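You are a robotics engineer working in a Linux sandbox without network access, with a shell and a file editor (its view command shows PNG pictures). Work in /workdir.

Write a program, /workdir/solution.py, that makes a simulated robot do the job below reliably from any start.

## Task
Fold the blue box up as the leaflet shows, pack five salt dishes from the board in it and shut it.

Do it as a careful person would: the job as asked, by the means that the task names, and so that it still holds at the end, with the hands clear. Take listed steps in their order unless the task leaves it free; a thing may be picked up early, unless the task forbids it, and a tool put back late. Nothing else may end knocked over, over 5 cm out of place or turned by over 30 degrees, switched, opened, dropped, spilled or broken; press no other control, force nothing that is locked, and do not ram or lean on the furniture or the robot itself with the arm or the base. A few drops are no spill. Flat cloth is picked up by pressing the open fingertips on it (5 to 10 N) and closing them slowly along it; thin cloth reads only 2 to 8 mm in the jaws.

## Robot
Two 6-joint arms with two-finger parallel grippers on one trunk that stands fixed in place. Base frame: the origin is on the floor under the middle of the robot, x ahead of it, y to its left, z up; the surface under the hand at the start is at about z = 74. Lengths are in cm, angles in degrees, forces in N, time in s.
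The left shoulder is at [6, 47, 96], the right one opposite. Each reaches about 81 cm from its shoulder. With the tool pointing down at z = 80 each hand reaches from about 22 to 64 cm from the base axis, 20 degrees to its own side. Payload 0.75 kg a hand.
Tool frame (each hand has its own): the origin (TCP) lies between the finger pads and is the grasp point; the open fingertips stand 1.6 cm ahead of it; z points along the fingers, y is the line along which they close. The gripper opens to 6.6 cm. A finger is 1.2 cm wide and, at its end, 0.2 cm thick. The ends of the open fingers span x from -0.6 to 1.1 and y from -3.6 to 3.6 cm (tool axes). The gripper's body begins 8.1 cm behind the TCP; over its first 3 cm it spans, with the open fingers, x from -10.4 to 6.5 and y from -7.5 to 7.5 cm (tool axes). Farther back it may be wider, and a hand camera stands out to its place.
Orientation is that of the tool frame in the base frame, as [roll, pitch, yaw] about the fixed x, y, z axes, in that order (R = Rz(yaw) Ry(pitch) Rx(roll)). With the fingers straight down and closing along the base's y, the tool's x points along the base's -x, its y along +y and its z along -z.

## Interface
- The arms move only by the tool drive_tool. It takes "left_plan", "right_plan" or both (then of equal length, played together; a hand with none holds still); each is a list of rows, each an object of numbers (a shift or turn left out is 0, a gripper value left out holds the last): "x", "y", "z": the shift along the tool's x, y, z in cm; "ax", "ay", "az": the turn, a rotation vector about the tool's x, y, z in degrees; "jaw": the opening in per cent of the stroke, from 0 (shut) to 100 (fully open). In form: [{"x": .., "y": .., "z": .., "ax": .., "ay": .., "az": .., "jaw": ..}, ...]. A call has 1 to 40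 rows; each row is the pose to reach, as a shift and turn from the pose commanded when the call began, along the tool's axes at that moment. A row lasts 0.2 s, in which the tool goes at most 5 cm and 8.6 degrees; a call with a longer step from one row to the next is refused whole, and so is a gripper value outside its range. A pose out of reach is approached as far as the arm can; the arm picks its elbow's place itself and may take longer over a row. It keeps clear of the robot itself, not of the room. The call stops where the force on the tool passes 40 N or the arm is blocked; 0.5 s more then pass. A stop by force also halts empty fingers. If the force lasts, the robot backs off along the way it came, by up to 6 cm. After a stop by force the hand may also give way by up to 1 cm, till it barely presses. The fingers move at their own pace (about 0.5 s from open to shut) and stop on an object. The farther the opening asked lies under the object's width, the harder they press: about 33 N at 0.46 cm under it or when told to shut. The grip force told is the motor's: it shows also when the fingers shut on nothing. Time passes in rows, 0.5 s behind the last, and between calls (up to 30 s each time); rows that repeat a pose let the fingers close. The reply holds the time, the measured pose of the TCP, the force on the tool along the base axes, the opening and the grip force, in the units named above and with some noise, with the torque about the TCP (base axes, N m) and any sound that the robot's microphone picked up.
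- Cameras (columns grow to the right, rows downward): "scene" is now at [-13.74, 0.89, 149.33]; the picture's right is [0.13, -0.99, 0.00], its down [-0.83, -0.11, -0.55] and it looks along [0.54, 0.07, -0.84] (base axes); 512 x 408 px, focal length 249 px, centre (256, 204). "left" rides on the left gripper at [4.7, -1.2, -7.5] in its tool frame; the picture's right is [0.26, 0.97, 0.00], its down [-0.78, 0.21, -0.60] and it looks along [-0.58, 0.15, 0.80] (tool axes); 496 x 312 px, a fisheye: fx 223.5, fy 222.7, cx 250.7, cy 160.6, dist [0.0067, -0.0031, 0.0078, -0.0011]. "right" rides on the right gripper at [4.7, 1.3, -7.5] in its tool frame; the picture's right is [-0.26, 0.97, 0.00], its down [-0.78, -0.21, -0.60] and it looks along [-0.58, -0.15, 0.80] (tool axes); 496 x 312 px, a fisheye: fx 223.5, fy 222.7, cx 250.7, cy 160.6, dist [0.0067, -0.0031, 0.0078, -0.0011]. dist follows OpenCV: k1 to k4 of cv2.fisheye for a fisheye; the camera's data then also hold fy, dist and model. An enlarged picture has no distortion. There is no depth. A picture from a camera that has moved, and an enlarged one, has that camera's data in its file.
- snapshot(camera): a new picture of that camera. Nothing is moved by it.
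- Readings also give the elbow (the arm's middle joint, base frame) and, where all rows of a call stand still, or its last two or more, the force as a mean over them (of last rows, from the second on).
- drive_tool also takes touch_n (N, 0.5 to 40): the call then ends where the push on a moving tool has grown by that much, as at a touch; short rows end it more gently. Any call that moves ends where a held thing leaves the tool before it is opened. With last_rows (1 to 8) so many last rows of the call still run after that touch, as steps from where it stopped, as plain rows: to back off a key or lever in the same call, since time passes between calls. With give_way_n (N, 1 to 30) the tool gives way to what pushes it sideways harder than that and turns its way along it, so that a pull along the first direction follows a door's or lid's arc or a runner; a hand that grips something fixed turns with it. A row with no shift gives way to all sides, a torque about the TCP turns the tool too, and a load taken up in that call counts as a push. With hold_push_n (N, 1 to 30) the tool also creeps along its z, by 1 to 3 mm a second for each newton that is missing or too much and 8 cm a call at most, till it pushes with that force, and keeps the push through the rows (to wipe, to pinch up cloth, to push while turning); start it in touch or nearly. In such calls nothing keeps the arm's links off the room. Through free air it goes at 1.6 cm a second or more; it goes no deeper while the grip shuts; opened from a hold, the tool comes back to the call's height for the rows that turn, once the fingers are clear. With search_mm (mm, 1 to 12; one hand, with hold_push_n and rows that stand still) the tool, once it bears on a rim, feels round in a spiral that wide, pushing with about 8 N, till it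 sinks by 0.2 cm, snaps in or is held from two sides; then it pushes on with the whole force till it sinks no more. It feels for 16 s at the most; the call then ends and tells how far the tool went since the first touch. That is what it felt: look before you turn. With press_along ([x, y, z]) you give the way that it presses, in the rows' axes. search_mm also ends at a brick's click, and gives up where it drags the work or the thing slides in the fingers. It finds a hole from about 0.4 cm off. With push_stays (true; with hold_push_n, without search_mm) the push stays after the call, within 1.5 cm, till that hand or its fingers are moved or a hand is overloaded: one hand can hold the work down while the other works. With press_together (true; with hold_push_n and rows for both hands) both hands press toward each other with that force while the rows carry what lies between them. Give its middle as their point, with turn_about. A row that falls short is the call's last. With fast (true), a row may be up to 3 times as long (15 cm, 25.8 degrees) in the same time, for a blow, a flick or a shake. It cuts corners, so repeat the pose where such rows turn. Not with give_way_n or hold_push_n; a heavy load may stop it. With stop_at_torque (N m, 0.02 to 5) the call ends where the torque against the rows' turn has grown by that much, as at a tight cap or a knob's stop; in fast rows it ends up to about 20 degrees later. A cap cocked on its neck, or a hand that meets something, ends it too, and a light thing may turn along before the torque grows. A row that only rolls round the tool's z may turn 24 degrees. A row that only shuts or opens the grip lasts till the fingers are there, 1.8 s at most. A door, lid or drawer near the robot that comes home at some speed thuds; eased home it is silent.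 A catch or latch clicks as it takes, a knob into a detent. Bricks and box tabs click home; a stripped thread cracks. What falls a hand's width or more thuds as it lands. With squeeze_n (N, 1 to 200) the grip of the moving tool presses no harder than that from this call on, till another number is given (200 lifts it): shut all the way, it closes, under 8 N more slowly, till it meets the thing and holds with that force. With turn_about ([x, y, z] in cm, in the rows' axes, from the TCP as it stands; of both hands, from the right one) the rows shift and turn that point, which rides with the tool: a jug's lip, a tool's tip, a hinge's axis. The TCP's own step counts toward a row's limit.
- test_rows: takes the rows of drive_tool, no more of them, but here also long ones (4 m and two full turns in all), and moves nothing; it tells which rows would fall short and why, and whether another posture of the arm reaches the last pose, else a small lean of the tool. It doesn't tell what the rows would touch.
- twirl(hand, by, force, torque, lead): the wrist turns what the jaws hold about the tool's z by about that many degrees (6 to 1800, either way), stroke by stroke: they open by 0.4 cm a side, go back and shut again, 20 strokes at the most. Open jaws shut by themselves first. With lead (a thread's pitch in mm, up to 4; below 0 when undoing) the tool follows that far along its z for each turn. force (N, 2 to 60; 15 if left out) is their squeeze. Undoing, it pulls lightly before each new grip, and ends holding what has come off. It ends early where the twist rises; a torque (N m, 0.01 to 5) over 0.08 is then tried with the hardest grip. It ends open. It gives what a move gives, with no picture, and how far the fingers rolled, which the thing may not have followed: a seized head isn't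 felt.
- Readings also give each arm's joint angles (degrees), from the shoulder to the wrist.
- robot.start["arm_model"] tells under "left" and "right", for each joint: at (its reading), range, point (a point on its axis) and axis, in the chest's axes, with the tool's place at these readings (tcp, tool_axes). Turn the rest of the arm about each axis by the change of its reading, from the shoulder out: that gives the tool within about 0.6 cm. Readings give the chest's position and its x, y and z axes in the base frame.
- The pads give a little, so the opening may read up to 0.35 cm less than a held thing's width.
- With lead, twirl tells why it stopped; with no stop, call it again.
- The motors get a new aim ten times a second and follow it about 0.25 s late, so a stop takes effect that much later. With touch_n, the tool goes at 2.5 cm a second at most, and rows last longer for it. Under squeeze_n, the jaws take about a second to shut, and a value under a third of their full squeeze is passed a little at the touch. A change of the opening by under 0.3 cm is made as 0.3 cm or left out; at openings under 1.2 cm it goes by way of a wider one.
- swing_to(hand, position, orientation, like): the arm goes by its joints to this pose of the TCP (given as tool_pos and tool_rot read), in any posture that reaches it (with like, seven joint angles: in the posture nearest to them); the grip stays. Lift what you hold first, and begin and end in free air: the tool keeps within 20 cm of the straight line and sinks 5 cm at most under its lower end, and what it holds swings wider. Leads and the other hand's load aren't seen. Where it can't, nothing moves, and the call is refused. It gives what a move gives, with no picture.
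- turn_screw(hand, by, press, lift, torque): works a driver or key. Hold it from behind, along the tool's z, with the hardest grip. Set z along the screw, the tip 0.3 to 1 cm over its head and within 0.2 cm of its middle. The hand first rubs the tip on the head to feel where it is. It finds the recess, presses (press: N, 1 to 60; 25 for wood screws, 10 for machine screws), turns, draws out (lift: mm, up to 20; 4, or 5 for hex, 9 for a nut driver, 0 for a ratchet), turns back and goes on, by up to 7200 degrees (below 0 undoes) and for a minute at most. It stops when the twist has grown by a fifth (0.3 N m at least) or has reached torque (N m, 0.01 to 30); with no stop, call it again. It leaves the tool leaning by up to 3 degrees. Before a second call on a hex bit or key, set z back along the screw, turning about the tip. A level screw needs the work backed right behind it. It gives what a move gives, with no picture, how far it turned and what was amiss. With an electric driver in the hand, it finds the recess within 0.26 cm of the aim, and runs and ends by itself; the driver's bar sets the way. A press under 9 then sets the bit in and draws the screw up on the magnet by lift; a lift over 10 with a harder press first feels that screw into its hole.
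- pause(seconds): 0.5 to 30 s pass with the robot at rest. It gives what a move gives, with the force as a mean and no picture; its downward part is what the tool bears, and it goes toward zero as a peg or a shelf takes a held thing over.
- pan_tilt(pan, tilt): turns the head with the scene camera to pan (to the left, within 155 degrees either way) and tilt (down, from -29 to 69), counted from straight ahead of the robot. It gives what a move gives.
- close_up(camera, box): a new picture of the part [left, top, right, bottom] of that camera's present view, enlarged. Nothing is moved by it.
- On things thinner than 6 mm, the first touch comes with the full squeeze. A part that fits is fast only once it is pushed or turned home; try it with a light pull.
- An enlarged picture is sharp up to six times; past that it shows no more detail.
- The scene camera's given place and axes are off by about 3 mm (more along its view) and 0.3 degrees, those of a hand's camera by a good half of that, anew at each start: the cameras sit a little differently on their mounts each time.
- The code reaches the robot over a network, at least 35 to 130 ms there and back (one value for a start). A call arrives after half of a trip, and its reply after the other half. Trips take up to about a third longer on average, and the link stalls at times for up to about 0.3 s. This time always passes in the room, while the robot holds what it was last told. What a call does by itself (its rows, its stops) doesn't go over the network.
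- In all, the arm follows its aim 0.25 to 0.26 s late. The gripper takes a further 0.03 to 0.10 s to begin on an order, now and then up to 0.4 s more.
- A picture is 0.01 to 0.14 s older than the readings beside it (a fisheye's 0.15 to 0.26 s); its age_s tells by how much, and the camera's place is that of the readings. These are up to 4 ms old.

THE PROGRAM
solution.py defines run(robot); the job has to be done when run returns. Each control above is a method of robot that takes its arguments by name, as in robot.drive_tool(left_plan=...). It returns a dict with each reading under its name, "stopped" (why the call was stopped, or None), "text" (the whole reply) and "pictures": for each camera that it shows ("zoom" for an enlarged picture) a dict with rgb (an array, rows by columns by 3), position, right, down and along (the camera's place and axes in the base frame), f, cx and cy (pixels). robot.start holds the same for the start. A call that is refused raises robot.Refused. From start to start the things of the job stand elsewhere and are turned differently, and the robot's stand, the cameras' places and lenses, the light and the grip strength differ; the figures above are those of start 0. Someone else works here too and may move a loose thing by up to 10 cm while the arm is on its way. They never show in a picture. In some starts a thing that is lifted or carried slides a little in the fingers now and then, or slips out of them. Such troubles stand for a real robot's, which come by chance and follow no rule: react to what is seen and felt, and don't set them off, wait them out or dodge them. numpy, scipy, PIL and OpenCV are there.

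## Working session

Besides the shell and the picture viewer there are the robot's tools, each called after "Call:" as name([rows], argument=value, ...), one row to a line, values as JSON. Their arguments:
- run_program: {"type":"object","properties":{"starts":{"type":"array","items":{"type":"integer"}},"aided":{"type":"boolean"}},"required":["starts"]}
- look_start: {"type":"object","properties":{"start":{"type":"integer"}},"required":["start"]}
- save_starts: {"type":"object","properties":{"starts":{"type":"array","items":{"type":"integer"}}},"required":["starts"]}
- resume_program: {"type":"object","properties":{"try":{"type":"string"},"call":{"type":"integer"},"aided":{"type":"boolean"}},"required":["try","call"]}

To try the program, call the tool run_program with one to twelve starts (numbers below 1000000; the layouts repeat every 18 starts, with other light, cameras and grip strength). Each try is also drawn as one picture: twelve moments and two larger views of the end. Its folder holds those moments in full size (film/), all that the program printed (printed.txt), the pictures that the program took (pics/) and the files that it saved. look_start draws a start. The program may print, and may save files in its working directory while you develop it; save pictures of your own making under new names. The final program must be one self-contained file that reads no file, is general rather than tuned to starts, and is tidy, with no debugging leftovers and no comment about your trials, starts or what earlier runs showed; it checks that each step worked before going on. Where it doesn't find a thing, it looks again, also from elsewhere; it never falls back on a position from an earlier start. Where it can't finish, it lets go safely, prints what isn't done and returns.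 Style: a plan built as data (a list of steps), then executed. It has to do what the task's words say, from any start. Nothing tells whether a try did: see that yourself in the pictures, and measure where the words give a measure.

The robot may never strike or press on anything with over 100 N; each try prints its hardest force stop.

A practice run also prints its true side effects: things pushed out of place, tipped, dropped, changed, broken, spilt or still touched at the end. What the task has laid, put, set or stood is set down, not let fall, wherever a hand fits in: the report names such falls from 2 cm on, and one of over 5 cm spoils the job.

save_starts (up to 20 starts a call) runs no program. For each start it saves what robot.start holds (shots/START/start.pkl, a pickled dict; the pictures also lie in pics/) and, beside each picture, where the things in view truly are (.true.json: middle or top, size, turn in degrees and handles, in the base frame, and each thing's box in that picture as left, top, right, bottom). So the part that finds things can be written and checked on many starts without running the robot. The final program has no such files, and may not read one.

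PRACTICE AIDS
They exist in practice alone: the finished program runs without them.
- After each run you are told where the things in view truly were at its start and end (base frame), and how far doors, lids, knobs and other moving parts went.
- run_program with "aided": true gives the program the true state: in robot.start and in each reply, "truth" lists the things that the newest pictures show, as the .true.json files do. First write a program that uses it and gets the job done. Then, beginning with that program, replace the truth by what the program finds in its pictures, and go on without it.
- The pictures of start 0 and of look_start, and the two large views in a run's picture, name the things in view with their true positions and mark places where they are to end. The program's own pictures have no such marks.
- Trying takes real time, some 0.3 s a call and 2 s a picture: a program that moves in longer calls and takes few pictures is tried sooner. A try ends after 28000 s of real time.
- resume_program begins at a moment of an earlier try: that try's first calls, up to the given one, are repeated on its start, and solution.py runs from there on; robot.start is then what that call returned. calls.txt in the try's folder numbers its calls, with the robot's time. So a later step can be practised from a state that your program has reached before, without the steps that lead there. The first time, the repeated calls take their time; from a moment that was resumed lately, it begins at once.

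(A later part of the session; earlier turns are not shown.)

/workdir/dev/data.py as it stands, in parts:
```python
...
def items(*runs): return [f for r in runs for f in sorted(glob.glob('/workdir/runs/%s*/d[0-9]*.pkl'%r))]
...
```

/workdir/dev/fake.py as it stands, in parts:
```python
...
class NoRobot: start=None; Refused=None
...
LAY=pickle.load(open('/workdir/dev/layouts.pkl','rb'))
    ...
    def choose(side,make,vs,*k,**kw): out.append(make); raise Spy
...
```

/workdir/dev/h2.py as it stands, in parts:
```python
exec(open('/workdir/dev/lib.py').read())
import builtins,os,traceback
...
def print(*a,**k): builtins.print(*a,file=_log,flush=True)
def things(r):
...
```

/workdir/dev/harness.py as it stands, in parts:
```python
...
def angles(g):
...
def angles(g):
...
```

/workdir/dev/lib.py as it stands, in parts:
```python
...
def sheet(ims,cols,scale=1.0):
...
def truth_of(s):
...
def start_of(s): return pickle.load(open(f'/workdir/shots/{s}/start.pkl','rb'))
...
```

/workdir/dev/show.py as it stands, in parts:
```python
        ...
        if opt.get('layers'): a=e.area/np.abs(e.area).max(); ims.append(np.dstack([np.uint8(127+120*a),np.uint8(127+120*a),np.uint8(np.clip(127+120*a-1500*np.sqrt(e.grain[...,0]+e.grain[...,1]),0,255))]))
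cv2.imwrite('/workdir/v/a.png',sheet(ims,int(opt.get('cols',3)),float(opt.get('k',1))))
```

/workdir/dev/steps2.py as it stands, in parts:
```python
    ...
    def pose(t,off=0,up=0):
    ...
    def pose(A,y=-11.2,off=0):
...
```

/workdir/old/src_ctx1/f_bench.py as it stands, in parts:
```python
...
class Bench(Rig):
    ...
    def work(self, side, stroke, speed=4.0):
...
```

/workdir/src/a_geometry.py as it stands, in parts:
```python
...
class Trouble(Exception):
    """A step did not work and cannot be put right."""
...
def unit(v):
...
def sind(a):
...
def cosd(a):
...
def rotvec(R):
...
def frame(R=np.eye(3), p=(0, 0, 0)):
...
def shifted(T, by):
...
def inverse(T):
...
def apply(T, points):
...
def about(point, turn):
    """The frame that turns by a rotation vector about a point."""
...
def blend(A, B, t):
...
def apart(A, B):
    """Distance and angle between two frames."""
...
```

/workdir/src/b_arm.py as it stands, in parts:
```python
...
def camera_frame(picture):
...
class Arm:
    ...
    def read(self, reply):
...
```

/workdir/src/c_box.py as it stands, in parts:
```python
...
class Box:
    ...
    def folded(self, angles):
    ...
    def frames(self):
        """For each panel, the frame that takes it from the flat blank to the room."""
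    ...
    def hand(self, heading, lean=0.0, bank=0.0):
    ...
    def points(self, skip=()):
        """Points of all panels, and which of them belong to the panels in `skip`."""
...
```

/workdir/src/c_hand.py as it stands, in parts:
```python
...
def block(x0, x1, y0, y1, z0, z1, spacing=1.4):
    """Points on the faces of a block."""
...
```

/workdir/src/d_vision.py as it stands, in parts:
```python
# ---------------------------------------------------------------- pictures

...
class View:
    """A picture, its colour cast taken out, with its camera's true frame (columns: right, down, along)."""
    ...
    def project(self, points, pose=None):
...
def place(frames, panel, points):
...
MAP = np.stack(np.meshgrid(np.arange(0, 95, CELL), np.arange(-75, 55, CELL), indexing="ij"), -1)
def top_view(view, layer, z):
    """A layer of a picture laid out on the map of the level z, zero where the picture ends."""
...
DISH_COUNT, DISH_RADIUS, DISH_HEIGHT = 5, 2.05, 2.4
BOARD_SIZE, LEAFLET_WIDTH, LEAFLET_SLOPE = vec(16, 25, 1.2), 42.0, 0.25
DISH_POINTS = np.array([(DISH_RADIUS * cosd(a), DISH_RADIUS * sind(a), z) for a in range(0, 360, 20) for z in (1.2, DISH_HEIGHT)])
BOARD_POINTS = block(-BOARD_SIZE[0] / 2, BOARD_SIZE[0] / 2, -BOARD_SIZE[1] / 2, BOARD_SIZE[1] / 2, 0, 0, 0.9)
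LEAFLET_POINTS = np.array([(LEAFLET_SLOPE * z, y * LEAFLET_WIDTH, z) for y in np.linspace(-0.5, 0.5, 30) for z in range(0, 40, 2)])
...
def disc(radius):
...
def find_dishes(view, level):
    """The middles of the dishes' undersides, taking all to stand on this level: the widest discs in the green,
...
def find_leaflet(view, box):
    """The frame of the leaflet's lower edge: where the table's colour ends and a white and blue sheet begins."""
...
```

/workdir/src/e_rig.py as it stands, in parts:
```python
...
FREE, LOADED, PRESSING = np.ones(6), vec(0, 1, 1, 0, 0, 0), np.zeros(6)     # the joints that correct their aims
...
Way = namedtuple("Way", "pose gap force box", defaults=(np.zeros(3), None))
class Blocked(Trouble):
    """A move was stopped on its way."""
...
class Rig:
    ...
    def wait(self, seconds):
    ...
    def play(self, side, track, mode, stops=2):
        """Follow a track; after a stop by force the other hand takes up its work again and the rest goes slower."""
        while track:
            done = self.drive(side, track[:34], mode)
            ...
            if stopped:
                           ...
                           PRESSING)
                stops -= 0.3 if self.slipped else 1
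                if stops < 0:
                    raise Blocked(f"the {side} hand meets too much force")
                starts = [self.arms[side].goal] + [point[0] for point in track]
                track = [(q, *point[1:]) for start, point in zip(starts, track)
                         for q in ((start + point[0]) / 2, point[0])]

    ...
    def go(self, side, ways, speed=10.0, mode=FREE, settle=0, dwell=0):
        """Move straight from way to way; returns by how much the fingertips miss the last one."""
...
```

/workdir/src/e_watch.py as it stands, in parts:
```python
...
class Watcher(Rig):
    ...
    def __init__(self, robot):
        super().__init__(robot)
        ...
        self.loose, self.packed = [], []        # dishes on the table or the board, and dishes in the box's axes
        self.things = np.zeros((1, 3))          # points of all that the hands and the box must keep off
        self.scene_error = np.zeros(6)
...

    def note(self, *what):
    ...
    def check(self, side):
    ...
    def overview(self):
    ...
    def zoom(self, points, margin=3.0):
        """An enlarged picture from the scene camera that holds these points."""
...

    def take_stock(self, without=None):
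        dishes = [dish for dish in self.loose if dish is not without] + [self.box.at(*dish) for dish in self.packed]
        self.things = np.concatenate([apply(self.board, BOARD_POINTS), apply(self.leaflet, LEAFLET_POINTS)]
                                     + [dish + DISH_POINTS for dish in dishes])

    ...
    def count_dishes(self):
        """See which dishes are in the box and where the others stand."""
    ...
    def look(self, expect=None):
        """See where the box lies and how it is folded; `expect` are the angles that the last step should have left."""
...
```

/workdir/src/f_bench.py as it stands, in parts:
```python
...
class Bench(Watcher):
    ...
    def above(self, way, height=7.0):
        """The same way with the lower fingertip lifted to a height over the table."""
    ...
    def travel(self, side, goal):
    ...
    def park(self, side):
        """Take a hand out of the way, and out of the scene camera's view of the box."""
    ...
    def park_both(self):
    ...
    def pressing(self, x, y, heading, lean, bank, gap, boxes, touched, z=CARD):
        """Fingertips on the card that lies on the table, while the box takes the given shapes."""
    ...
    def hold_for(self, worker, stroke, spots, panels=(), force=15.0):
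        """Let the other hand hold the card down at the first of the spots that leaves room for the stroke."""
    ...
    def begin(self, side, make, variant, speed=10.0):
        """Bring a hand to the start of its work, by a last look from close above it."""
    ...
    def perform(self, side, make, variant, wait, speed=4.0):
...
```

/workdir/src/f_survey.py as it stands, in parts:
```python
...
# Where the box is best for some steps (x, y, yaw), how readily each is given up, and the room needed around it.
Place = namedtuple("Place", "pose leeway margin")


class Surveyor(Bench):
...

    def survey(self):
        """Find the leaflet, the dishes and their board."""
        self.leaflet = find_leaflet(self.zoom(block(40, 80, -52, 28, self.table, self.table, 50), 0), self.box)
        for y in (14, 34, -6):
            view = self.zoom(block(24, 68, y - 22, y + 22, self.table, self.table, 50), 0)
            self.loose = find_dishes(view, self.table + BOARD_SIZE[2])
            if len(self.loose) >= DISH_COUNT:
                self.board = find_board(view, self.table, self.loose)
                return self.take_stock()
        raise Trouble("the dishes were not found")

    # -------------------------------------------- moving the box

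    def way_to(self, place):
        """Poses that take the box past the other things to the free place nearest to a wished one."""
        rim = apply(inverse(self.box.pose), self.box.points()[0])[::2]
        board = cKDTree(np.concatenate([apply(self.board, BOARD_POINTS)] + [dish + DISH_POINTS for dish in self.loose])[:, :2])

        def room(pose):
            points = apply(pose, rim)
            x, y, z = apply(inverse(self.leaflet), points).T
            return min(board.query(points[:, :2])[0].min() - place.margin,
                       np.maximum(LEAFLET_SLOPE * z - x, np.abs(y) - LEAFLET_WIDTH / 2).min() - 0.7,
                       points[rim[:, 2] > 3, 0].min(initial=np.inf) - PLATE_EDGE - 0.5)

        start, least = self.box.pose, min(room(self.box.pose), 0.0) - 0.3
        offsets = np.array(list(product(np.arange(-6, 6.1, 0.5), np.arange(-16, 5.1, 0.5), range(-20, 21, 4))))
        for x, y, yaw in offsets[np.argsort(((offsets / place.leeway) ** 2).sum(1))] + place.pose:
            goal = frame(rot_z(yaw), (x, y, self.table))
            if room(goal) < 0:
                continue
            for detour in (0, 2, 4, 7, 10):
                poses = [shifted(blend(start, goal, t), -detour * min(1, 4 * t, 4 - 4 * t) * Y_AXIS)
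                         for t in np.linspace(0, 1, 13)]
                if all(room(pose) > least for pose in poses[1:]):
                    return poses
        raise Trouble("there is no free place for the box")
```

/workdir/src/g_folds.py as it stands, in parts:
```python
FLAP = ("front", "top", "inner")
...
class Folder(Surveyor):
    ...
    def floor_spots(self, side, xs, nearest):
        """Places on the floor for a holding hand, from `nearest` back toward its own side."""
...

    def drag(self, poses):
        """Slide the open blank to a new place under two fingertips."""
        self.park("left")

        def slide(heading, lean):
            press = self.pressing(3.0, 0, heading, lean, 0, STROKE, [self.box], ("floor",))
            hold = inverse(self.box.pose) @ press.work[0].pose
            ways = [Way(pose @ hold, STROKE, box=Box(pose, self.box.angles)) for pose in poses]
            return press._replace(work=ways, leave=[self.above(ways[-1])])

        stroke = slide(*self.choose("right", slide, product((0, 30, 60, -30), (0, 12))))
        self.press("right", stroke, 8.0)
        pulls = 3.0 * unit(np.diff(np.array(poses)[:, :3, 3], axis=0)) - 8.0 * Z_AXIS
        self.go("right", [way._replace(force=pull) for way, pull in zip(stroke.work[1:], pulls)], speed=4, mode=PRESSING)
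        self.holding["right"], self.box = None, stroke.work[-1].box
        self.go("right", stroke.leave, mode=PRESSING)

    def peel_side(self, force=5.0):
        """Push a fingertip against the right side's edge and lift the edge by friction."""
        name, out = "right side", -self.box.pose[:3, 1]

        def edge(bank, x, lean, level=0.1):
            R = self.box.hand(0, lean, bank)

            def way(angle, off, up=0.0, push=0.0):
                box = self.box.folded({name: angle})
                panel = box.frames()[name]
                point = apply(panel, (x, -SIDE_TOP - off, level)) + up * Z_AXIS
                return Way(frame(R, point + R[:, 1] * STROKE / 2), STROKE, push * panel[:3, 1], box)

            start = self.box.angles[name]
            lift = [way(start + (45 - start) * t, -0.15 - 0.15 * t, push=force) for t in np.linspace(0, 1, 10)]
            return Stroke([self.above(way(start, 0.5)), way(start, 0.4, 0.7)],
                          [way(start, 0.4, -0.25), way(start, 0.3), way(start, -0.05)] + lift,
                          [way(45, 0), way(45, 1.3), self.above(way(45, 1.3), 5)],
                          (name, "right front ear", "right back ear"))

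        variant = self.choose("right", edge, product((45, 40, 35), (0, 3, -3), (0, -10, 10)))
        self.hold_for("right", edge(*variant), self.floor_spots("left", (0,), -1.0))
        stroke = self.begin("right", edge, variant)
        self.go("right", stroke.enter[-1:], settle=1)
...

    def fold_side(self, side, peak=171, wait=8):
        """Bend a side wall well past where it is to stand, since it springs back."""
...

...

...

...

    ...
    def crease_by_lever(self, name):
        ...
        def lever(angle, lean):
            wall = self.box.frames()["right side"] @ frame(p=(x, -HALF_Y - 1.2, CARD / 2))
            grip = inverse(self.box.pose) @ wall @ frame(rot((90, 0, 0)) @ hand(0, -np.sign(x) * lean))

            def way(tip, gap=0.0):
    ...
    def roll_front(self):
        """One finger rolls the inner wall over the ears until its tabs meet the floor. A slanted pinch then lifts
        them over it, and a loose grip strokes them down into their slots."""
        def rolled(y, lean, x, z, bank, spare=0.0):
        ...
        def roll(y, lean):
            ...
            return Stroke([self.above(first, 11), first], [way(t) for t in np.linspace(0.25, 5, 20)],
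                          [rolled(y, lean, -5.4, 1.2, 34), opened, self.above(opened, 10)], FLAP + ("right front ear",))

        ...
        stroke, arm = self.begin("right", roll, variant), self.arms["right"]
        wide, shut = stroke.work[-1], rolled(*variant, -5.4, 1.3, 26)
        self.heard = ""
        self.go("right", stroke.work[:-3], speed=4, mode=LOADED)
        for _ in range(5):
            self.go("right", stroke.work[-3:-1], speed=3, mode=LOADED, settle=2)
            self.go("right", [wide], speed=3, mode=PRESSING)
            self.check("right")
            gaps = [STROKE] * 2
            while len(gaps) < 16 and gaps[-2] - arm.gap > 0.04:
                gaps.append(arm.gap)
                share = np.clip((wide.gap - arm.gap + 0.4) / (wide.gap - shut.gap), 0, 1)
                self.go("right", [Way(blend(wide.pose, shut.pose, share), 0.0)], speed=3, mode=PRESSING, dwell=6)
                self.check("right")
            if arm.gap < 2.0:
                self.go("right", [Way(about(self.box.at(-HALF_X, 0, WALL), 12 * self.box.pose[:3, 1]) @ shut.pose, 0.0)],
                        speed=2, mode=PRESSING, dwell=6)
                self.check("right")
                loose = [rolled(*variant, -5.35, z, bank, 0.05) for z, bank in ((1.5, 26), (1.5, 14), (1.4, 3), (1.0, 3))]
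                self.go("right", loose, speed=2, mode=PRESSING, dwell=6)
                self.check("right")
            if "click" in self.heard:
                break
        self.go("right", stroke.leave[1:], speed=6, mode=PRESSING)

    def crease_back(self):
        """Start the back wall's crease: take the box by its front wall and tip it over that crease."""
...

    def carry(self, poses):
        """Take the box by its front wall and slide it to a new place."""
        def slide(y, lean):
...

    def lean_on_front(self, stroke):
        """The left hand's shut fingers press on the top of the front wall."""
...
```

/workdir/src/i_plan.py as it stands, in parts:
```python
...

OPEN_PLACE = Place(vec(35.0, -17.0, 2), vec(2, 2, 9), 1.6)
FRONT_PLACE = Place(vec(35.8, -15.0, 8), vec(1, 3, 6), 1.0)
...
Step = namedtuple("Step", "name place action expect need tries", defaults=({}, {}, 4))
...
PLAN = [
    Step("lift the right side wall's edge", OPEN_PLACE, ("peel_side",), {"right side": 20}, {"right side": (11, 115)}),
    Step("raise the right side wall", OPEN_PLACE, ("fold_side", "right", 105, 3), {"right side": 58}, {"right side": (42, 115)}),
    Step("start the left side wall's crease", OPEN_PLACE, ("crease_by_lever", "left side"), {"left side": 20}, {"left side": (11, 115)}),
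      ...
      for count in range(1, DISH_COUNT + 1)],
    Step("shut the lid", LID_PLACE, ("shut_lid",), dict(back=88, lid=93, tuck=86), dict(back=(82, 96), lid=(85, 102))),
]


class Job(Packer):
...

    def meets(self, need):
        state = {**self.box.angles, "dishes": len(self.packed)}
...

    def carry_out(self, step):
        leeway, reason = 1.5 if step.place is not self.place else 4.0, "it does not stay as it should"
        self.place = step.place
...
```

```bash
cd /workdir; cat runs/089*/log.txt
```

```text
   left holder 0.4 [3.5, [4.5, 7.5], -50, 36]
[426]  f88.3 t97.1 i59.3 tab -3.95 0.44 tip -5.26 1.74 b26 gap 3.95
[428]  f90.6 t69.6 i110.5 tab -5.57 0.32 tip -5.68 2.05 b26 gap 1.50
saved 428
[430] b18 g0.0 f90.6 t69.5 i110.6 tab -5.57 0.32 tip -5.57 2.10 b18 gap 1.20
[432] b10 g0.0 f90.6 t69.2 i110.9 tab -5.57 0.33 tip -5.52 2.06 b10 gap 0.97
[434] b3 g0.0 f90.5 t65.6 i114.2 tab -5.57 0.36 tip -5.46 2.03 b3 gap 0.82
[436] b10 g0.0 f90.6 t75.5 i104.9 tab -5.58 0.26 tip -5.47 2.01 b10 gap 0.97
  NOTE 437  click, click
[438] b18 g0.0 f90.7 t79.6 i101.0 tab -5.58 0.22 tip -5.58 1.95 b18 gap 1.25
[440] b26 g0.0 f90.7 t79.9 i100.7 tab -5.58 0.22 tip -5.70 1.90 b26 gap 1.57
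[442] b34 g0.0 f90.7 t80.9 i99.8 tab -5.59 0.21 tip -5.76 1.89 b34 gap 1.93
[444] b34 g1.8 f90.6 t80.9 i99.7 tab -5.58 0.21 tip -5.76 1.89 b34 gap 2.00
[446] b34 g2.2 f90.6 t80.0 i100.6 tab -5.58 0.22 tip -5.86 1.37 b35 gap 2.33
[448] b34 g2.6 f89.4 t79.1 i99.6 tab -5.45 0.24 tip -5.74 1.49 b34 gap 2.65
 click, click
```

```bash
cd /workdir && cat dev/all.py dev/maps.py dev/why.py; grep -n "BOARD\|LEAFLET\|DISH_" src/d_vision.py | head -30; sed -n '/^def find_board/,/^def find_leaf/p' src/d_vision.py; cat > /tmp/a.py <<'E'
import sys; sys.path.insert(0,'/workdir/dev')
from fake import *
for s in range(18):
    t=truth_of(s); b=t['blue box']; B,L=LAY[s]; P=apply(B,BOARD_POINTS)
    print(s,'box',b['centre'][:2],round(b['yaw']+90),'board',B[:2,3].round(),rotvec(B[:3,:3])[2].round(),'ymin %.1f'%P[:,1].min(),'leaf',L[:2,3].round(),rotvec(L[:3,:3])[2].round(),[ (k,v.get('centre')[:2]) for k,v in t.items() if 'shirt' in k])
E
python3 /tmp/a.py
```

```text
exec(open('/workdir/dev/fake.py').read())
def one(s):
    g=layout(s); out=['== %d %s'%(s,where(g))]; last=where(g); t0=time.time()
    for k,step in enumerate(PLAN):
        g.notes=[]
        try: g.carry_out(step); err=''
        except Trouble as e:
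            err='FAIL %s: %s'%(step.name,e); g.box=g.box.folded(step.expect)
        w=where(g); low=['%s %s %.1f %s'%(n[0][0],n[1],n[2][0],[np.round(v,1).tolist() for v in n[2][1]]) for n in g.notes if len(n)==3 and isinstance(n[2],tuple) and n[2][0]<0.45]
        mv=''.join('%s%d '%(n[1][0],n[2]) for n in g.notes if n[0]=='MOVE')
        txt=' '.join(filter(None,[w if w!=last else '','; '.join(dict.fromkeys(low)),mv,err])); last=w
        if txt: out.append('[%d] %s'%(k,txt))
    return ' '.join(out)+' | calls %d looks %d cpu %.0f'%(g.calls,g.looks,time.time()-t0)
if __name__=='__main__':
    import multiprocessing as mp
    with mp.Pool(2) as p:
        for r in p.imap(one,[int(a) for a in sys.argv[1:]] or range(18)): print(r,flush=True)
exec(open('/workdir/dev/fake.py').read())
def state(k):
    A={}
    for st in PLAN[:k]: A.update(st.expect)
    return A
def one(a):
    k,x,y,yaw=a
    g=G; g.holding=dict.fromkeys(SIDES); g.arms=pickle.loads(ARMS); g.things=np.array([[200.,0,0]]); g.notes=[]
    g.box=Box(frame(rot_z(yaw),(x,y,74))).folded(state(k))
    try: getattr(g,PLAN[k].action[0])(*PLAN[k].action[1:])
    except Trouble as e: return ' L' if 'left' in str(e) else ' R'
    N=[n for n in g.notes if len(n)==3]; r=min(n[2][0] for n in N); v=N[0][2][1]
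    w=min(N,key=lambda n:n[2][0])[0]
    if N[0][1]=='ear' and v[0]<150: return ' e'
    return ' .' if r>0.75 else w[0]+str(int(max(r,0)*10))
G=layout(8); ARMS=pickle.dumps(G.arms)
if __name__=='__main__':
    import multiprocessing as mp
    ks,xs,ys,yaws=[eval(a) for a in sys.argv[1:5]]
    with mp.Pool(2) as p:
        for k in ks:
            R=np.array(p.map(one,[(k,x,y,yaw) for x in xs for yaw in yaws for y in ys])).reshape(len(xs),len(yaws),len(ys))
            print(k,PLAN[k].name)
            for x,r in zip(xs,R): print('  x%4.1f'%x,' | '.join(' '.join(c) for c in r),flush=True)
def why(g,side,ways,other=None,touched=()):
    arm=g.arms[side]
    for k,way in enumerate(ways):
        q=arm.joints_for(way.pose)
        if q is None: print(k,'no IK'); continue
        limbs, points = arm.limbs(q), apply(way.pose, hand_points(way.gap))
        d=dict(ease=1.5*arm.ease(q),plate=np.maximum(points[:, 0] - PLATE_EDGE, points[:, 2] - PLATE_TOP).min() - 0.7,table=points[-len(BODY):, 2].min() - g.table)
        d['things']=np.min(hand_distance(way.pose, way.gap, g.things))
        if other is not None:
            d['other']=np.min(hand_distance(way.pose, way.gap, other[0])); d['olimb']=np.min(hand_distance(way.pose, way.gap, other[1])) - LINK_RADIUS
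        if way.box is not None:
            card, meant = way.box.points(touched); fingers, body = hand_distance(way.pose, way.gap, card)
            d['body']=body.min(); d['fing']=fingers[~meant].min()+(1.0 if touched else 0)
        bad={k:round(float(v),1) for k,v in d.items() if v<1}
        if bad: print(k,q.round(),bad)
class Spy(Exception): pass
def spy(g,fn,*a,variants=None,nth=0):
    """show why the nth choose of a step fails"""
    real=g.choose; n=[0]
    def choose(side,make,vs,other=None,enough=1.0,least=-0.3):
        if n[0]<nth: n[0]+=1; return real(side,make,vs,other,enough,least)
        vs=list(vs)
        for v in (variants or vs[:1]):
            s=make(*v); print('variant',v); why(g,side,all_ways(s),other,s.touched)
        raise Spy
    g.choose=choose
    try: fn(*a)
    except Spy: pass
    del g.choose
205:DISH_COUNT, DISH_RADIUS, DISH_HEIGHT = 5, 2.05, 2.4
206:BOARD_SIZE, LEAFLET_WIDTH, LEAFLET_SLOPE = vec(16, 25, 1.2), 42.0, 0.25
207:DISH_POINTS = np.array([(DISH_RADIUS * cosd(a), DISH_RADIUS * sind(a), z) for a in range(0, 360, 20) for z in (1.2, DISH_HEIGHT)])
208:BOARD_POINTS = block(-BOARD_SIZE[0] / 2, BOARD_SIZE[0] / 2, -BOARD_SIZE[1] / 2, BOARD_SIZE[1] / 2, 0, 0, 0.9)
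209:LEAFLET_POINTS = np.array([(LEAFLET_SLOPE * z, y * LEAFLET_WIDTH, z) for y in np.linspace(-0.5, 0.5, 30) for z in range(0, 40, 2)])
210:LEAFLET_OUTLINE = np.array([(LEAFLET_SLOPE * z, y * LEAFLET_WIDTH, z) for y, z in np.concatenate(
225:    pixels = view.project(np.dstack([grid, np.full(grid.shape[:2], level + 0.72 * DISH_HEIGHT)]))
231:    while depth.max() > 0.55 * DISH_RADIUS:
234:        if deep[near < DISH_RADIUS].mean() > 0.2:
236:        depth[near < 1.6 * DISH_RADIUS] = 0
242:    darkness = top_view(view, 3 - np.log(view.colour[..., 1] + 10), table + BOARD_SIZE[2])
245:    _, pose = match_shape(darkness, lambda x, y: (abs(x) < BOARD_SIZE[0] / 2) & (abs(y) < BOARD_SIZE[1] / 2),
247:    return shifted(pose, (table + BOARD_SIZE[2]) * Z_AXIS)
258:    _, pose = match_shape(sheet, lambda x, y: (x > 0) & (x < 4) & (abs(y) < LEAFLET_WIDTH / 2), range(-40, 40, 2), 5,
def find_board(view, table, dishes):
    """The frame of the board's top: a dark oblong under the dishes."""
    darkness = top_view(view, 3 - np.log(view.colour[..., 1] + 10), table + BOARD_SIZE[2])
    near = np.linalg.norm(MAP - np.median(dishes, 0)[:2], axis=2)
    darkness = np.clip(darkness - np.median(darkness[near < 8]), -0.5, 0.1)
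    _, pose = match_shape(darkness, lambda x, y: (abs(x) < BOARD_SIZE[0] / 2) & (abs(y) < BOARD_SIZE[1] / 2),
                          range(0, 180, 2), 2, near < 7)
    return shifted(pose, (table + BOARD_SIZE[2]) * Z_AXIS)


def find_leaflet(view, box):
0 box [29.3, -13.0] -12 board [38. 16.] 78.0 ymin 5.6 leaf [ 64. -13.] -14.0 []
1 box [31.0, -17.6] 9 board [41. 14.] 92.0 ymin 5.1 leaf [62. -5.] 0.0 []
2 box [36.1, -12.8] 14 board [47. 17.] 88.0 ymin 8.6 leaf [69. -6.] 10.0 []
3 box [32.8, -27.5] 19 board [40.  7.] 66.0 ymin -5.4 leaf [ 63. -18.] 8.0 []
4 box [42.7, -26.0] 13 board [54.  2.] 88.0 ymin -5.9 leaf [ 72. -17.] -6.0 []
5 box [34.4, -12.7] 21 board [42. 18.] 92.0 ymin 9.6 leaf [64. -7.] -8.0 []
6 box [30.4, -13.4] -2 board [48. 16.] 2.0 ymin 2.7 leaf [ 65. -18.] -2.0 []
7 box [38.5, -24.3] -15 board [43. 12.] 4.0 ymin -1.0 leaf [68. -8.] -6.0 []
8 box [35.4, -13.8] 4 board [36. 20.] 80.0 ymin 10.0 leaf [ 62. -14.] 10.0 []
9 box [32.1, -18.4] -25 board [47.  8.] 88.0 ymin -0.9 leaf [ 63. -27.] 10.0 []
10 box [33.1, -27.0] -20 board [42.  6.] 178.0 ymin -6.3 leaf [ 63. -16.] -12.0 []
11 box [37.2, -20.8] -8 board [40. 12.] 86.0 ymin 2.6 leaf [ 64. -11.] 8.0 []
12 box [34.4, -23.1] -29 board [41.  7.] 92.0 ymin -1.4 leaf [ 64. -16.] 2.0 [('orange t-shirt', [56.4, 38.2])]
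13 box [32.9, -14.4] 28 board [42. 22.] 94.0 ymin 12.6 leaf [ 62. -12.] -6.0 []
14 box [39.1, -23.1] -7 board [48.  7.] 84.0 ymin -2.3 leaf [ 67. -22.] 8.0 []
15 box [37.0, -18.2] -15 board [44. 12.] 106.0 ymin 1.4 leaf [ 63. -18.] -6.0 []
16 box [32.9, -14.2] -13 board [40. 16.] 88.0 ymin 8.1 leaf [61. -9.] -10.0 []
17 box [32.8, -13.0] -15 board [52. 22.] 108.0 ymin 10.5 leaf [ 69. -14.] 3.0 [('orange t-shirt', [61.4, 48.2])]
```

```bash
cd /workdir && cat > /tmp/a.py <<'E'
exec(open('/workdir/dev/lib.py').read())
ims=[]
for s in (3,4,10,7,9,14):
    p=start_of(s)['pictures']['scene']; v=View(p,camera_frame(p))
    X,Y=np.meshgrid(np.arange(85,10,-0.25),np.arange(65,-55,-0.25),indexing='ij')
    u=v.project(np.dstack([X,Y,np.full(X.shape,74.)])).astype(np.float32)
    im=cv2.remap(np.ascontiguousarray(v.rgb[:,:,::-1]),u[...,0],u[...,1],cv2.INTER_LINEAR); cv2.putText(im,str(s),(5,15),0,0.6,(0,0,255),2)
    for y in (20,40,0): cv2.line(im,(int((65-y)*4),0),(int((65-y)*4),8),(0,0,255),1)
    ims.append(im)
cv2.imwrite('/workdir/v/a.png',sheet(ims,3))
E
python3 /tmp/a.py; sed -n '/^class View/,/^def /p' src/d_vision.py; sed -n '/^MAP/,/^def find_blank/p' src/d_vision.py | head -50
```

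```text
class View:
    """A picture, its colour cast taken out, with its camera's true frame (columns: right, down, along)."""

    def __init__(self, picture, pose):
        self.pose, self.rgb = pose, picture["rgb"]
        self.focal = vec(picture["f"], picture.get("fy", picture["f"]))
        self.centre = vec(picture["cx"], picture["cy"])
        self.dist = picture["dist"] if picture.get("model") == "fisheye" else None
        table = self.table_colour()
        self.colour = np.float32(self.rgb * TABLE_TINT * 190 / table)
        self.blue, self.hue = self.colour[..., 2] - self.colour[..., 0], blueness(self.colour)
        bright = self.colour.max(2) > 70
        self.card, self.ground = (self.hue > 0.15) & bright, (self.hue < -0.09) & bright

    def table_colour(self):
        pixels = self.project(np.array(list(product(np.arange(26, 66), np.arange(-50, 40), [74]))))
        colours = self.rgb[tuple(pixels[self.holds(pixels)].astype(int).T[::-1])].astype(float)
        hue, light = blueness(colours), colours.max(1)
        warm = (hue > -0.33) & (hue < -0.1) & (light > 110) & (light < 252)
        if warm.sum() < 15:
            return vec(190, 162, 124)
        return np.median(colours[warm & (hue <= np.percentile(hue[warm], 70))], 0)

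    def project(self, points, pose=None):
        local = apply(inverse(self.pose if pose is None else pose), points)
        if self.dist is None:
            return self.centre + self.focal * local[..., :2] / np.maximum(local[..., 2:], 1e-3)
        r = np.maximum(np.linalg.norm(local[..., :2], axis=-1, keepdims=True), 1e-9)
        t = np.arctan2(r, local[..., 2:])
        bent = t * (1 + sum(k * t ** (2 * i + 2) for i, k in enumerate(self.dist)))
        return self.centre + self.focal * local[..., :2] * bent / r

    def rays(self, pixels):
        m = (np.asarray(pixels, float) - self.centre) / self.focal
        if self.dist is None:
            local = np.concatenate([m, np.ones_like(m[..., :1])], -1)
        else:
            bent = t = np.maximum(np.linalg.norm(m, axis=-1, keepdims=True), 1e-9)
            for _ in range(4):
                t = bent / (1 + sum(k * t ** (2 * i + 2) for i, k in enumerate(self.dist)))
            local = np.concatenate([m / bent * np.sin(t), np.cos(t)], -1)
        return unit(local @ self.pose[:3, :3].T)

    def on_level(self, pixels, z):
        rays, eye = self.rays(pixels), self.pose[:3, 3]
        return eye + rays * (z - eye[2]) / np.minimum(rays[..., 2:], -1e-3)

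    def holds(self, pixels, margin=3):
        size = vec(*self.rgb.shape[1::-1])
        ok = np.all((pixels > margin) & (pixels < size - margin), axis=-1)
        if self.dist is not None:
            ok &= np.linalg.norm((pixels - self.centre) / self.focal, axis=-1) < 1.05
        return ok

    @staticmethod
    def sample(layer, pixels):
        return map_coordinates(layer, [pixels[..., 1] - 0.5, pixels[..., 0] - 0.5], order=1, mode="nearest")


def outline_samples(spacing=0.4):
MAP = np.stack(np.meshgrid(np.arange(0, 95, CELL), np.arange(-75, 55, CELL), indexing="ij"), -1)


def top_view(view, layer, z):
    """A layer of a picture laid out on the map of the level z, zero where the picture ends."""
    pixels = view.project(np.dstack([MAP, np.full(MAP.shape[:2], z)]))
    return (view.sample(layer.astype(np.float32), pixels) * view.holds(pixels)).astype(np.float32)


def match_shape(evidence, inside, yaws, rim, allowed=1.0):
    """Where a shape covers the most evidence and the band around it the least: the mean evidence, and its frame."""
    u, v = np.meshgrid(*[np.arange(-30, 30, CELL)] * 2, indexing="ij")
    padded, best = np.pad(evidence, len(u) // 2), (-np.inf, None)
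    for yaw in yaws:
        shape = inside(cosd(yaw) * u + sind(yaw) * v, cosd(yaw) * v - sind(yaw) * u).astype(np.float32)
        band = cv2.dilate(shape, np.ones((2 * rim + 1,) * 2)) - shape
        template = shape / shape.sum() - band / band.sum()
        score = cv2.matchTemplate(padded, template, cv2.TM_CCORR)[:-1, :-1] * allowed
        cell = np.unravel_index(score.argmax(), score.shape)
        if score[cell] > best[0]:
            best = score[cell], frame(rot_z(yaw), (*MAP[cell], 0))
    return best


def find_blank(view, table):
```

View /workdir/v/a.png

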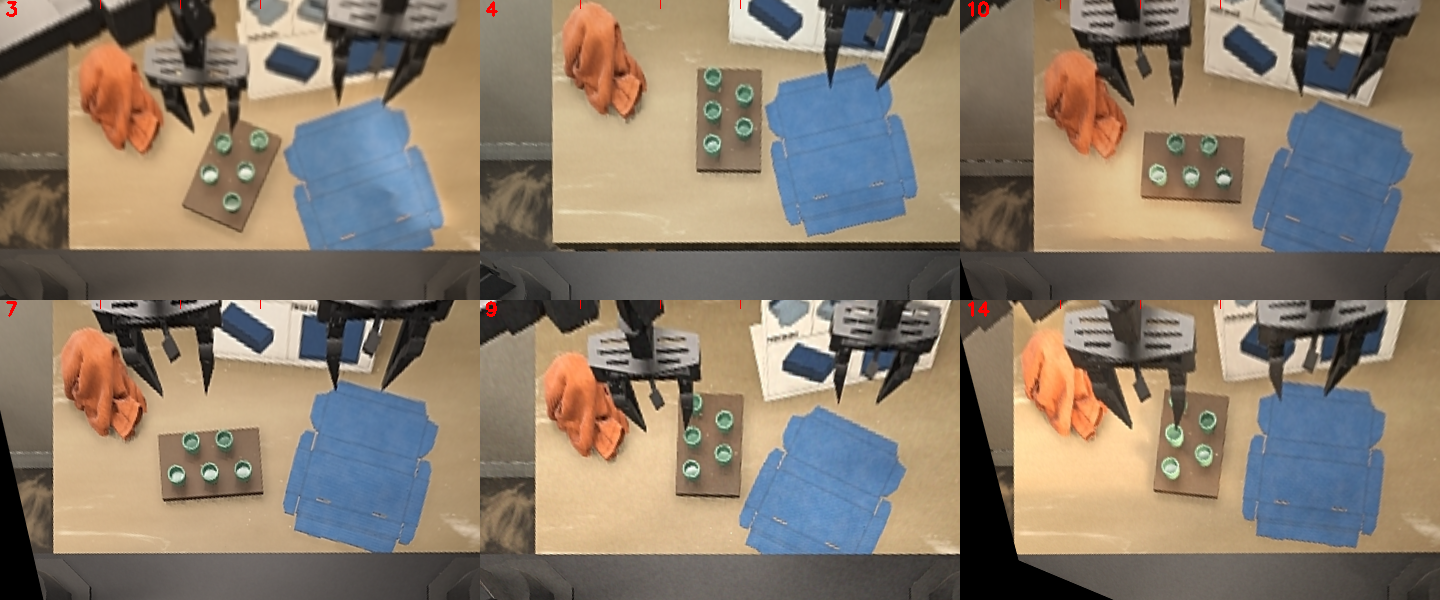

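```bash
cd /workdir && mkdir -p old/src_ctx3 && cp src/* old/src_ctx3/ && cat > dev/ed.py <<'E'
def sub(f,a,b,n=1):
    p='/workdir/src/'+f if '/' not in f else f; s=open(p).read(); assert s.count(a)>=1,('missing',a[:60]); assert n==0 or s.count(a)==1,('many',a[:60]); open(p,'w').write(s.replace(a,b))
def between(f,a,b,new):
    p='/workdir/src/'+f if '/' not in f else f; s=open(p).read(); i=s.index(a); j=s.index(b,i+1) if b else len(s); open(p,'w').write(s[:i]+new+s[j:])
E
cat > /tmp/e.py <<'E'
exec(open('/workdir/dev/ed.py').read())
between('g_folds.py','    def drag(self, poses):','    def fold_side(','''    def drag(self, poses):
        """Slide the flat blank to a new place under two fingertips, which cannot turn it."""
        def slide(heading, lean):
            press = self.pressing(3.0, 0, heading, lean, 0, STROKE, [self.box], ("floor",))
            hold = inverse(self.box.pose) @ press.work[0].pose
            ways = [Way(pose @ hold, STROKE, box=Box(pose, self.box.angles)) for pose in poses]
            return press._replace(work=ways, leave=[self.above(ways[-1])])

        self.park("left")
        stroke = slide(*self.choose("right", slide, product((0, 30, 60, -30), (0, 12, 24))))
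        self.press("right", stroke, 8.0)
        pulls = 3.0 * unit(np.diff(np.array(poses)[:, :3, 3], axis=0)) - 8.0 * Z_AXIS
        self.go("right", [way._replace(force=pull) for way, pull in zip(stroke.work[1:], pulls)], speed=4, mode=PRESSING)
        self.holding["right"], self.box = None, stroke.work[-1].box
        self.go("right", stroke.leave, mode=PRESSING)

    def side_grip(self, x, lean):
        """The frame, in the box's axes, of fingers on both faces of the right side wall."""
        return inverse(self.box.pose) @ self.box.frames()["right side"] @ frame(
            rot((90, 0, 0)) @ hand(0, lean), (x, -HALF_Y - 1.2, CARD / 2))

    def carry(self, poses):
        """Take the box by a standing wall and slide it to a new place."""
        rolled = self.box.angles["inner"] > 70

        def slide(along, lean):
            grip = frame(hand(90, lean), (0.3 - HALF_X, along, 1.4)) if rolled else self.side_grip(along, lean)

            def way(pose, gap=0.0, back=0.0):
                return Way(pose @ grip @ frame(p=(0, 0, -back)), gap, box=Box(pose, self.box.angles))

            over, off = way(self.box.pose, 2.8, 3.8), way(poses[-1], 2.8, 3.8)
            return Stroke([self.above(over, 8), over, way(self.box.pose, 2.8)],
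                          [way(self.box.pose)] * 4 + [way(pose) for pose in poses[1:]],
                          [way(poses[-1], 2.8), off, self.above(off, 8)],
                          FLAP + ("right front ear",) if rolled else ("right side", "floor"))

        self.park("left")
        variants = product((-3, -7, 2), (5, 15, -5)) if rolled else product((0, 2), (0, -12, 12))
        self.perform("right", slide, self.choose("right", slide, variants), 0.5)
        self.box = Box(poses[-1], self.box.angles)

    def peel_side(self):
        """Slide a fingertip along the table against the right side's edge, and lift the edge by friction."""
        name = "right side"

        def edge(bank, x, lean, level=0.1):
            R = self.box.hand(0, lean, bank)

            def way(angle, off, up=0.0, push=0.0, down=0.0):
                box = self.box.folded({name: angle})
                panel = box.frames()[name]
                point = apply(panel, (x, -SIDE_TOP - off, level)) + up * Z_AXIS
                return Way(frame(R, point + R[:, 1] * STROKE / 2), STROKE, push * panel[:3, 1] - down * Z_AXIS, box)

            start = max(0.0, self.box.angles[name] - 4)
            down = 4.0 * (start < 2)
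            lift = [way(start + (45 - start) * t, -0.15 - 0.15 * t, push=6.0) for t in np.linspace(0, 1, 10)]
            return Stroke([self.above(way(start, 0.6)), way(start, 0.6, 0.7)],
                          [way(start, 0.6), way(start, 0.6, down=down), way(start, -0.1, 0, 2.0, down),
                           way(start, -0.15, 0, 7.0, down)] + lift[1:],
                          [way(45, 0), way(45, 1.3), self.above(way(45, 1.3), 5)],
                          (name, "right front ear", "right back ear"))

        variant = self.choose("right", edge, product((45, 40, 35), (0, 3, -3), (0, -10, 10)))
        self.hold_for("right", edge(*variant), self.floor_spots("left", (0,), -1.0))
        stroke = self.begin("right", edge, variant)
        landed = self.go("right", stroke.work[:2], speed=2, mode=PRESSING)[2]
        stroke = edge(*variant, 0.1 + np.clip(landed, -0.2, 0.3))
        self.note("landed", landed)
        for way in stroke.work[2:4]:
            self.go("right", [way], speed=1, mode=PRESSING)
        self.check("right")
        self.go("right", stroke.work[4:], speed=1, mode=PRESSING)
        self.wait(4)
        self.check("right")
        self.go("right", stroke.leave, speed=5, mode=PRESSING)

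''')
between('g_folds.py','    def carry(self, poses):\n        """Take the box by its front wall','    def lean_on_front','')
sub('g_folds.py','''            wall = self.box.frames()["right side"] @ frame(p=(x, -HALF_Y - 1.2, CARD / 2))
            grip = inverse(self.box.pose) @ wall @ frame(rot((90, 0, 0)) @ hand(0, -np.sign(x) * lean))
''','''            grip = self.side_grip(x, -lean)
''')
sub('g_folds.py','''A slanted pinch then lifts
        them over it, and a loose grip strokes them down into their slots."""''','''A slanted pinch then lifts
        them to their slots, and rocking the pinch strokes them down until they click."""''')
between('g_folds.py','        wide, shut = stroke.work[-1], rolled','    def crease_back','''        wide, shut = stroke.work[-1], rolled(*variant, -5.4, 1.3, 26)
        self.heard = ""
        self.go("right", stroke.work[:-3], speed=4, mode=LOADED)
        for _ in range(4):
            self.go("right", stroke.work[-3:-1], speed=3, mode=LOADED, settle=2)
            self.go("right", [wide], speed=3, mode=PRESSING)
            self.check("right")
            gaps = [STROKE] * 2
            while len(gaps) < 16 and gaps[-2] - arm.gap > 0.04 and arm.gap > 1.7:
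                gaps.append(arm.gap)
                share = np.clip((wide.gap - arm.gap + 0.4) / (wide.gap - shut.gap), 0, 1)
                self.go("right", [Way(blend(wide.pose, shut.pose, share), 0.0)], speed=3, mode=PRESSING, dwell=6)
                self.check("right")
            for bank in (2, 30, -2, 34) if arm.gap < 2.0 else ():
                turn = about(self.box.at(-EAR_X, 0, 2.2), (bank - 26) * self.box.pose[:3, 1])
                self.go("right", [Way(turn @ shut.pose, 0.0)], speed=1.5, mode=PRESSING, dwell=3)
                self.check("right")
                if "click" in self.heard:
                    break
            if "click" in self.heard:
                break
        self.go("right", stroke.leave, speed=6, mode=PRESSING)

''')
sub('g_folds.py','[rolled(y, lean, -5.4, 1.2, 34), opened, self.above(opened, 10)]','[rolled(y, lean, -5.2, 1.5, 32, 0.3), opened, self.above(opened, 10)]')
sub('e_rig.py','''                stops -= 0.3 if self.slipped else 1
                if stops < 0:
                    raise Blocked(f"the {side} hand meets too much force")
''','''                stops -= 0.3 if self.slipped else 1
                if stops < 0:
                    raise Blocked(f"the {side} hand meets too much force")
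            if stopped and not self.slipped:
''')
between('f_survey.py','    def survey(self):','    # -------------------------------------------- moving the box','''    def survey(self):
        """Find the leaflet, the dishes, their board and whatever else lies about."""
        self.leaflet = find_leaflet(self.zoom(block(40, 80, -52, 28, self.table, self.table, 50), 0), self.box)
        self.clutter = find_clutter(self.overview(), self.table)
        for y in (14, 34, -6):
            view = self.zoom(block(24, 68, y - 22, y + 22, self.table, self.table, 50), 0)
            self.loose = find_dishes(view, self.table + BOARD_SIZE[2])
            if len(self.loose) >= DISH_COUNT:
                self.board = find_board(view, self.table, np.median(self.loose, 0))
                return self.take_stock()
        raise Trouble("the dishes were not found")

    # -------------------------------------------- moving the board

    def board_travel(self, toward, wished):
        """The shift, across the board's edge that faces most that way, which comes nearest to a wished length
        and keeps the board off the other things."""
        normal = max((s * self.board[:3, k] for s in (1, -1) for k in (0, 1)), key=lambda n: n @ toward)
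        others = cKDTree(np.r_[self.clutter, apply(self.leaflet, LEAFLET_POINTS)[::20], self.box.points()[0]][:, :2])
        lengths = np.arange(0, min(wished / (normal @ toward), 9.0), 0.25)
        rooms = [others.query(apply(shifted(self.board, length * normal), BOARD_POINTS)[:, :2])[0].min() for length in lengths]
        free = np.cumprod([room >= min(2.0, rooms[0]) for room in rooms]).sum()
        return normal * (lengths[int(free) - 1] if free else 0.0)

    def board_aside(self):
        """The shift that takes the board out of the way of the folding."""
        return self.board_travel(Y_AXIS, BOARD_LIMIT - apply(self.board, BOARD_POINTS)[:, 1].min())

    def board_back(self):
        """The shift that takes the board back to where it lay."""
        return self.board_travel(-unit(self.pushed), np.linalg.norm(self.pushed))

    def push_board(self, side, purpose):
        """Slide the board, with the sides of two fingertips against its edge."""
        self.park_both()
        shift, before = getattr(self, purpose)(), self.board
        along, across = unit(shift), np.cross(Z_AXIS, unit(shift))
        half = np.abs(along @ before[:3, :2]) @ BOARD_SIZE[:2] / 2
        self.take_stock(board=False)

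        def pushing(share, turn, aside, lean):
            R = hand(np.degrees(np.arctan2(along[1], along[0])) + turn, lean * cosd(turn))

            def way(length):
                point = before[:3, 3] + (length - half - 0.55) * along + aside * across
                return Way(frame(R, (*point[:2], self.table + 0.5 + 0.5 * sind(lean))), STROKE, box=self.box)

            end = share * np.linalg.norm(shift)
            return Stroke([self.above(way(-1.2)), way(-1.2)], [way(0.0), way(end / 2), way(end)],
                          [way(end - 1.5), self.above(way(end - 1.5))], ("floor", "left side", "left front ear", "left back ear", "left wing"))

        stroke = pushing(*self.choose(side, pushing, product((1, 0.75, 0.5), (0, 180), (0, 1.5, -1.5), (15, 25, 35, 42)), enough=0.5))
        self.take_stock()
        self.travel(side, stroke.enter[0])
        self.go(side, stroke.enter, speed=6, settle=1)
        self.go(side, stroke.work, speed=2.5, mode=LOADED)
        self.go(side, stroke.leave, speed=6)
        self.park(side)
        view = self.zoom(apply(shifted(before, shift), BOARD_POINTS), 8)
        self.board = find_board(view, self.table, before[:3, 3] + 0.8 * shift)
        self.pushed = self.pushed + self.board[:3, 3] - before[:3, 3]
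        self.count_dishes()

''')
sub('f_survey.py','''Place = namedtuple("Place", "pose leeway margin")
''','''Place = namedtuple("Place", "pose leeway margin")
BOARD_LIMIT = 2.0       # the folding needs the table up to this y
''')
sub('f_survey.py','''    def way_to(self, place):
        """Poses that take the box past the other things to the free place nearest to a wished one."""''','''    def way_to(self, place, turning):
        """Poses that take the box past the other things to the free place nearest to a wished one."""''')
sub('f_survey.py','''        offsets = np.array(list(product(np.arange(-6, 6.1, 0.5), np.arange(-16, 5.1, 0.5), range(-20, 21, 4))))
''','''        turns = range(-20, 21, 4) if turning else [rotvec(start[:3, :3])[2] - place.pose[2]]
        offsets = np.array(list(product(np.arange(-6, 6.1, 0.5), np.arange(-16, 5.1, 0.5), turns)))
''')
sub('f_survey.py','''        raise Trouble("there is no free place for the box")''','''        return [start]''')
sub('d_vision.py','''def find_board(view, table, dishes):
    """The frame of the board's top: a dark oblong under the dishes."""''','''def find_clutter(view, table):
    """Points of what lies about and is far redder than the table."""
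    red = top_view(view, (view.hue < -0.36) & (view.colour[..., 0] > 120), table) > 0.5
    cells = MAP[cv2.morphologyEx(np.uint8(red), cv2.MORPH_OPEN, disc(2)) > 0][::3]
    return np.c_[cells, np.full(len(cells), table + 3.0)]


def find_board(view, table, around):
    """The frame of the board's top: a dark oblong around a point."""''')
sub('d_vision.py','np.median(dishes, 0)[:2], axis=2)','around[:2], axis=2)')
sub('e_watch.py','''    def take_stock(self, without=None):
        dishes = [dish for dish in self.loose if dish is not without] + [self.box.at(*dish) for dish in self.packed]
        self.things = np.concatenate([apply(self.board, BOARD_POINTS), apply(self.leaflet, LEAFLET_POINTS)]
                                     + [dish + DISH_POINTS for dish in dishes])''','''    def take_stock(self, without=None, board=True):
        dishes = [dish for dish in self.loose if dish is not without] + [self.box.at(*dish) for dish in self.packed]
        movable = [apply(self.board, BOARD_POINTS)] + [dish + DISH_POINTS for dish in dishes]
        self.things = np.concatenate([self.clutter, apply(self.leaflet, LEAFLET_POINTS)] + movable * board)''')
sub('e_watch.py','''        self.things = np.zeros((1, 3)) ''','''        self.clutter, self.pushed = np.zeros((0, 3)), np.zeros(3)       # what lies about; how far the board was moved
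        self.things = np.zeros((1, 3)) ''')
sub('i_plan.py','''OPEN_PLACE =''','''FLAT_PLACE = Place(vec(34.0, -17.0, 0), vec(2, 2, 9), 1.6)
OPEN_PLACE =''')
sub('i_plan.py','''    Step("lift the right side wall's edge", OPEN_PLACE,''','''    Step("push the board aside", None, ("push_board", "right", "board_aside"), need={"board_aside": (0, 2)}, tries=2),
    Step("lift the right side wall's edge", FLAT_PLACE,''')
sub('i_plan.py','''"raise the right side wall", OPEN_PLACE''','''"raise the right side wall", FLAT_PLACE''')
sub('i_plan.py','''lid=(85, 102))),
''','''lid=(85, 102))),
    Step("push the board back", None, ("push_board", "left", "board_back"), need={"board_back": (0, 2)}, tries=2),
''')
between('i_plan.py','    def meets(self, need):','    def carry_out','''    def measure(self, name):
        if name in self.box.angles:
            return self.box.angles[name]
        return len(self.packed) if name == "dishes" else np.linalg.norm(getattr(self, name)())

    def meets(self, need):
        return all(low <= self.measure(name) <= high for name, (low, high) in need.items())

    def bring_to(self, place, leeway):
        """Move the box to the best free place, unless it lies within some centimetres of it."""
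        standing = self.box.angles["right side"] > 40
        for _ in range(3 if place else 0):
            poses = self.way_to(place, standing)
            distance, angle = apart(self.box.pose, poses[-1])
            if distance < leeway and angle < 3.5 * leeway:
                return
            (self.carry if standing else self.drag)(poses)
            self.look()
            leeway = 2.0

''')
sub('i_plan.py','leeway, reason = 1.5 if step.place','leeway, reason = 2.0 if step.place')
E
python3 /tmp/e.py && grep -n "^def disc\|^def blueness" -A3 src/d_vision.py && cat > /tmp/a.py <<'E'
exec(open('/workdir/dev/lib.py').read())
C={}
for s in range(18):
    p=start_of(s)['pictures']['scene']; v=View(p,camera_frame(p)); c=find_clutter(v,74); C[s]=c
    print(s,len(c),c.min(0)[:2] if len(c) else '',c.max(0)[:2] if len(c) else '',end=' | ')
pickle.dump(C,open('/workdir/dev/clutter.pkl','wb'))
E
python3 /tmp/a.py
```

```text
6:def blueness(colour):
7-    return (colour[..., 2] - colour[..., 0]) / (colour[..., 2] + colour[..., 0] + 12)
8-
9-
--
214:def disc(radius):
215-    return cv2.getStructuringElement(cv2.MORPH_ELLIPSE, (2 * radius + 1,) * 2)
216-
217-
0 146 [47.5 38.5] [63.5 53. ] | 1 380 [47.5 35.5] [72.5 54.5] | 2 317 [52.5 39. ] [77.  54.5] | 3 398 [47.5 25. ] [72. 44.] | 4 376 [57.  24.5] [82.  43.5] | 5 257 [48. 41.] [67.5 54.5] | 6 378 [48. 34.] [73.  53.5] | 7 354 [51.5 29.5] [76.  48.5] | 8 256 [46.5 40.5] [67.5 54.5] | 9 329 [46.5 29. ] [70.5 47.5] | 10 365 [46.5 24.5] [71. 43.] | 11 309 [46.5 34.5] [66.5 52.5] | 12 350 [47.5 29.5] [72. 49.] | 13 222 [46.5 41. ] [65.  54.5] | 14 210 [51.5 31.5] [72.  48.5] | 15 385 [46.5 31. ] [71.  49.5] | 16 302 [47. 39.] [71.  54.5] | 17 299 [53.5 40. ] [76.  54.5] | 
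```

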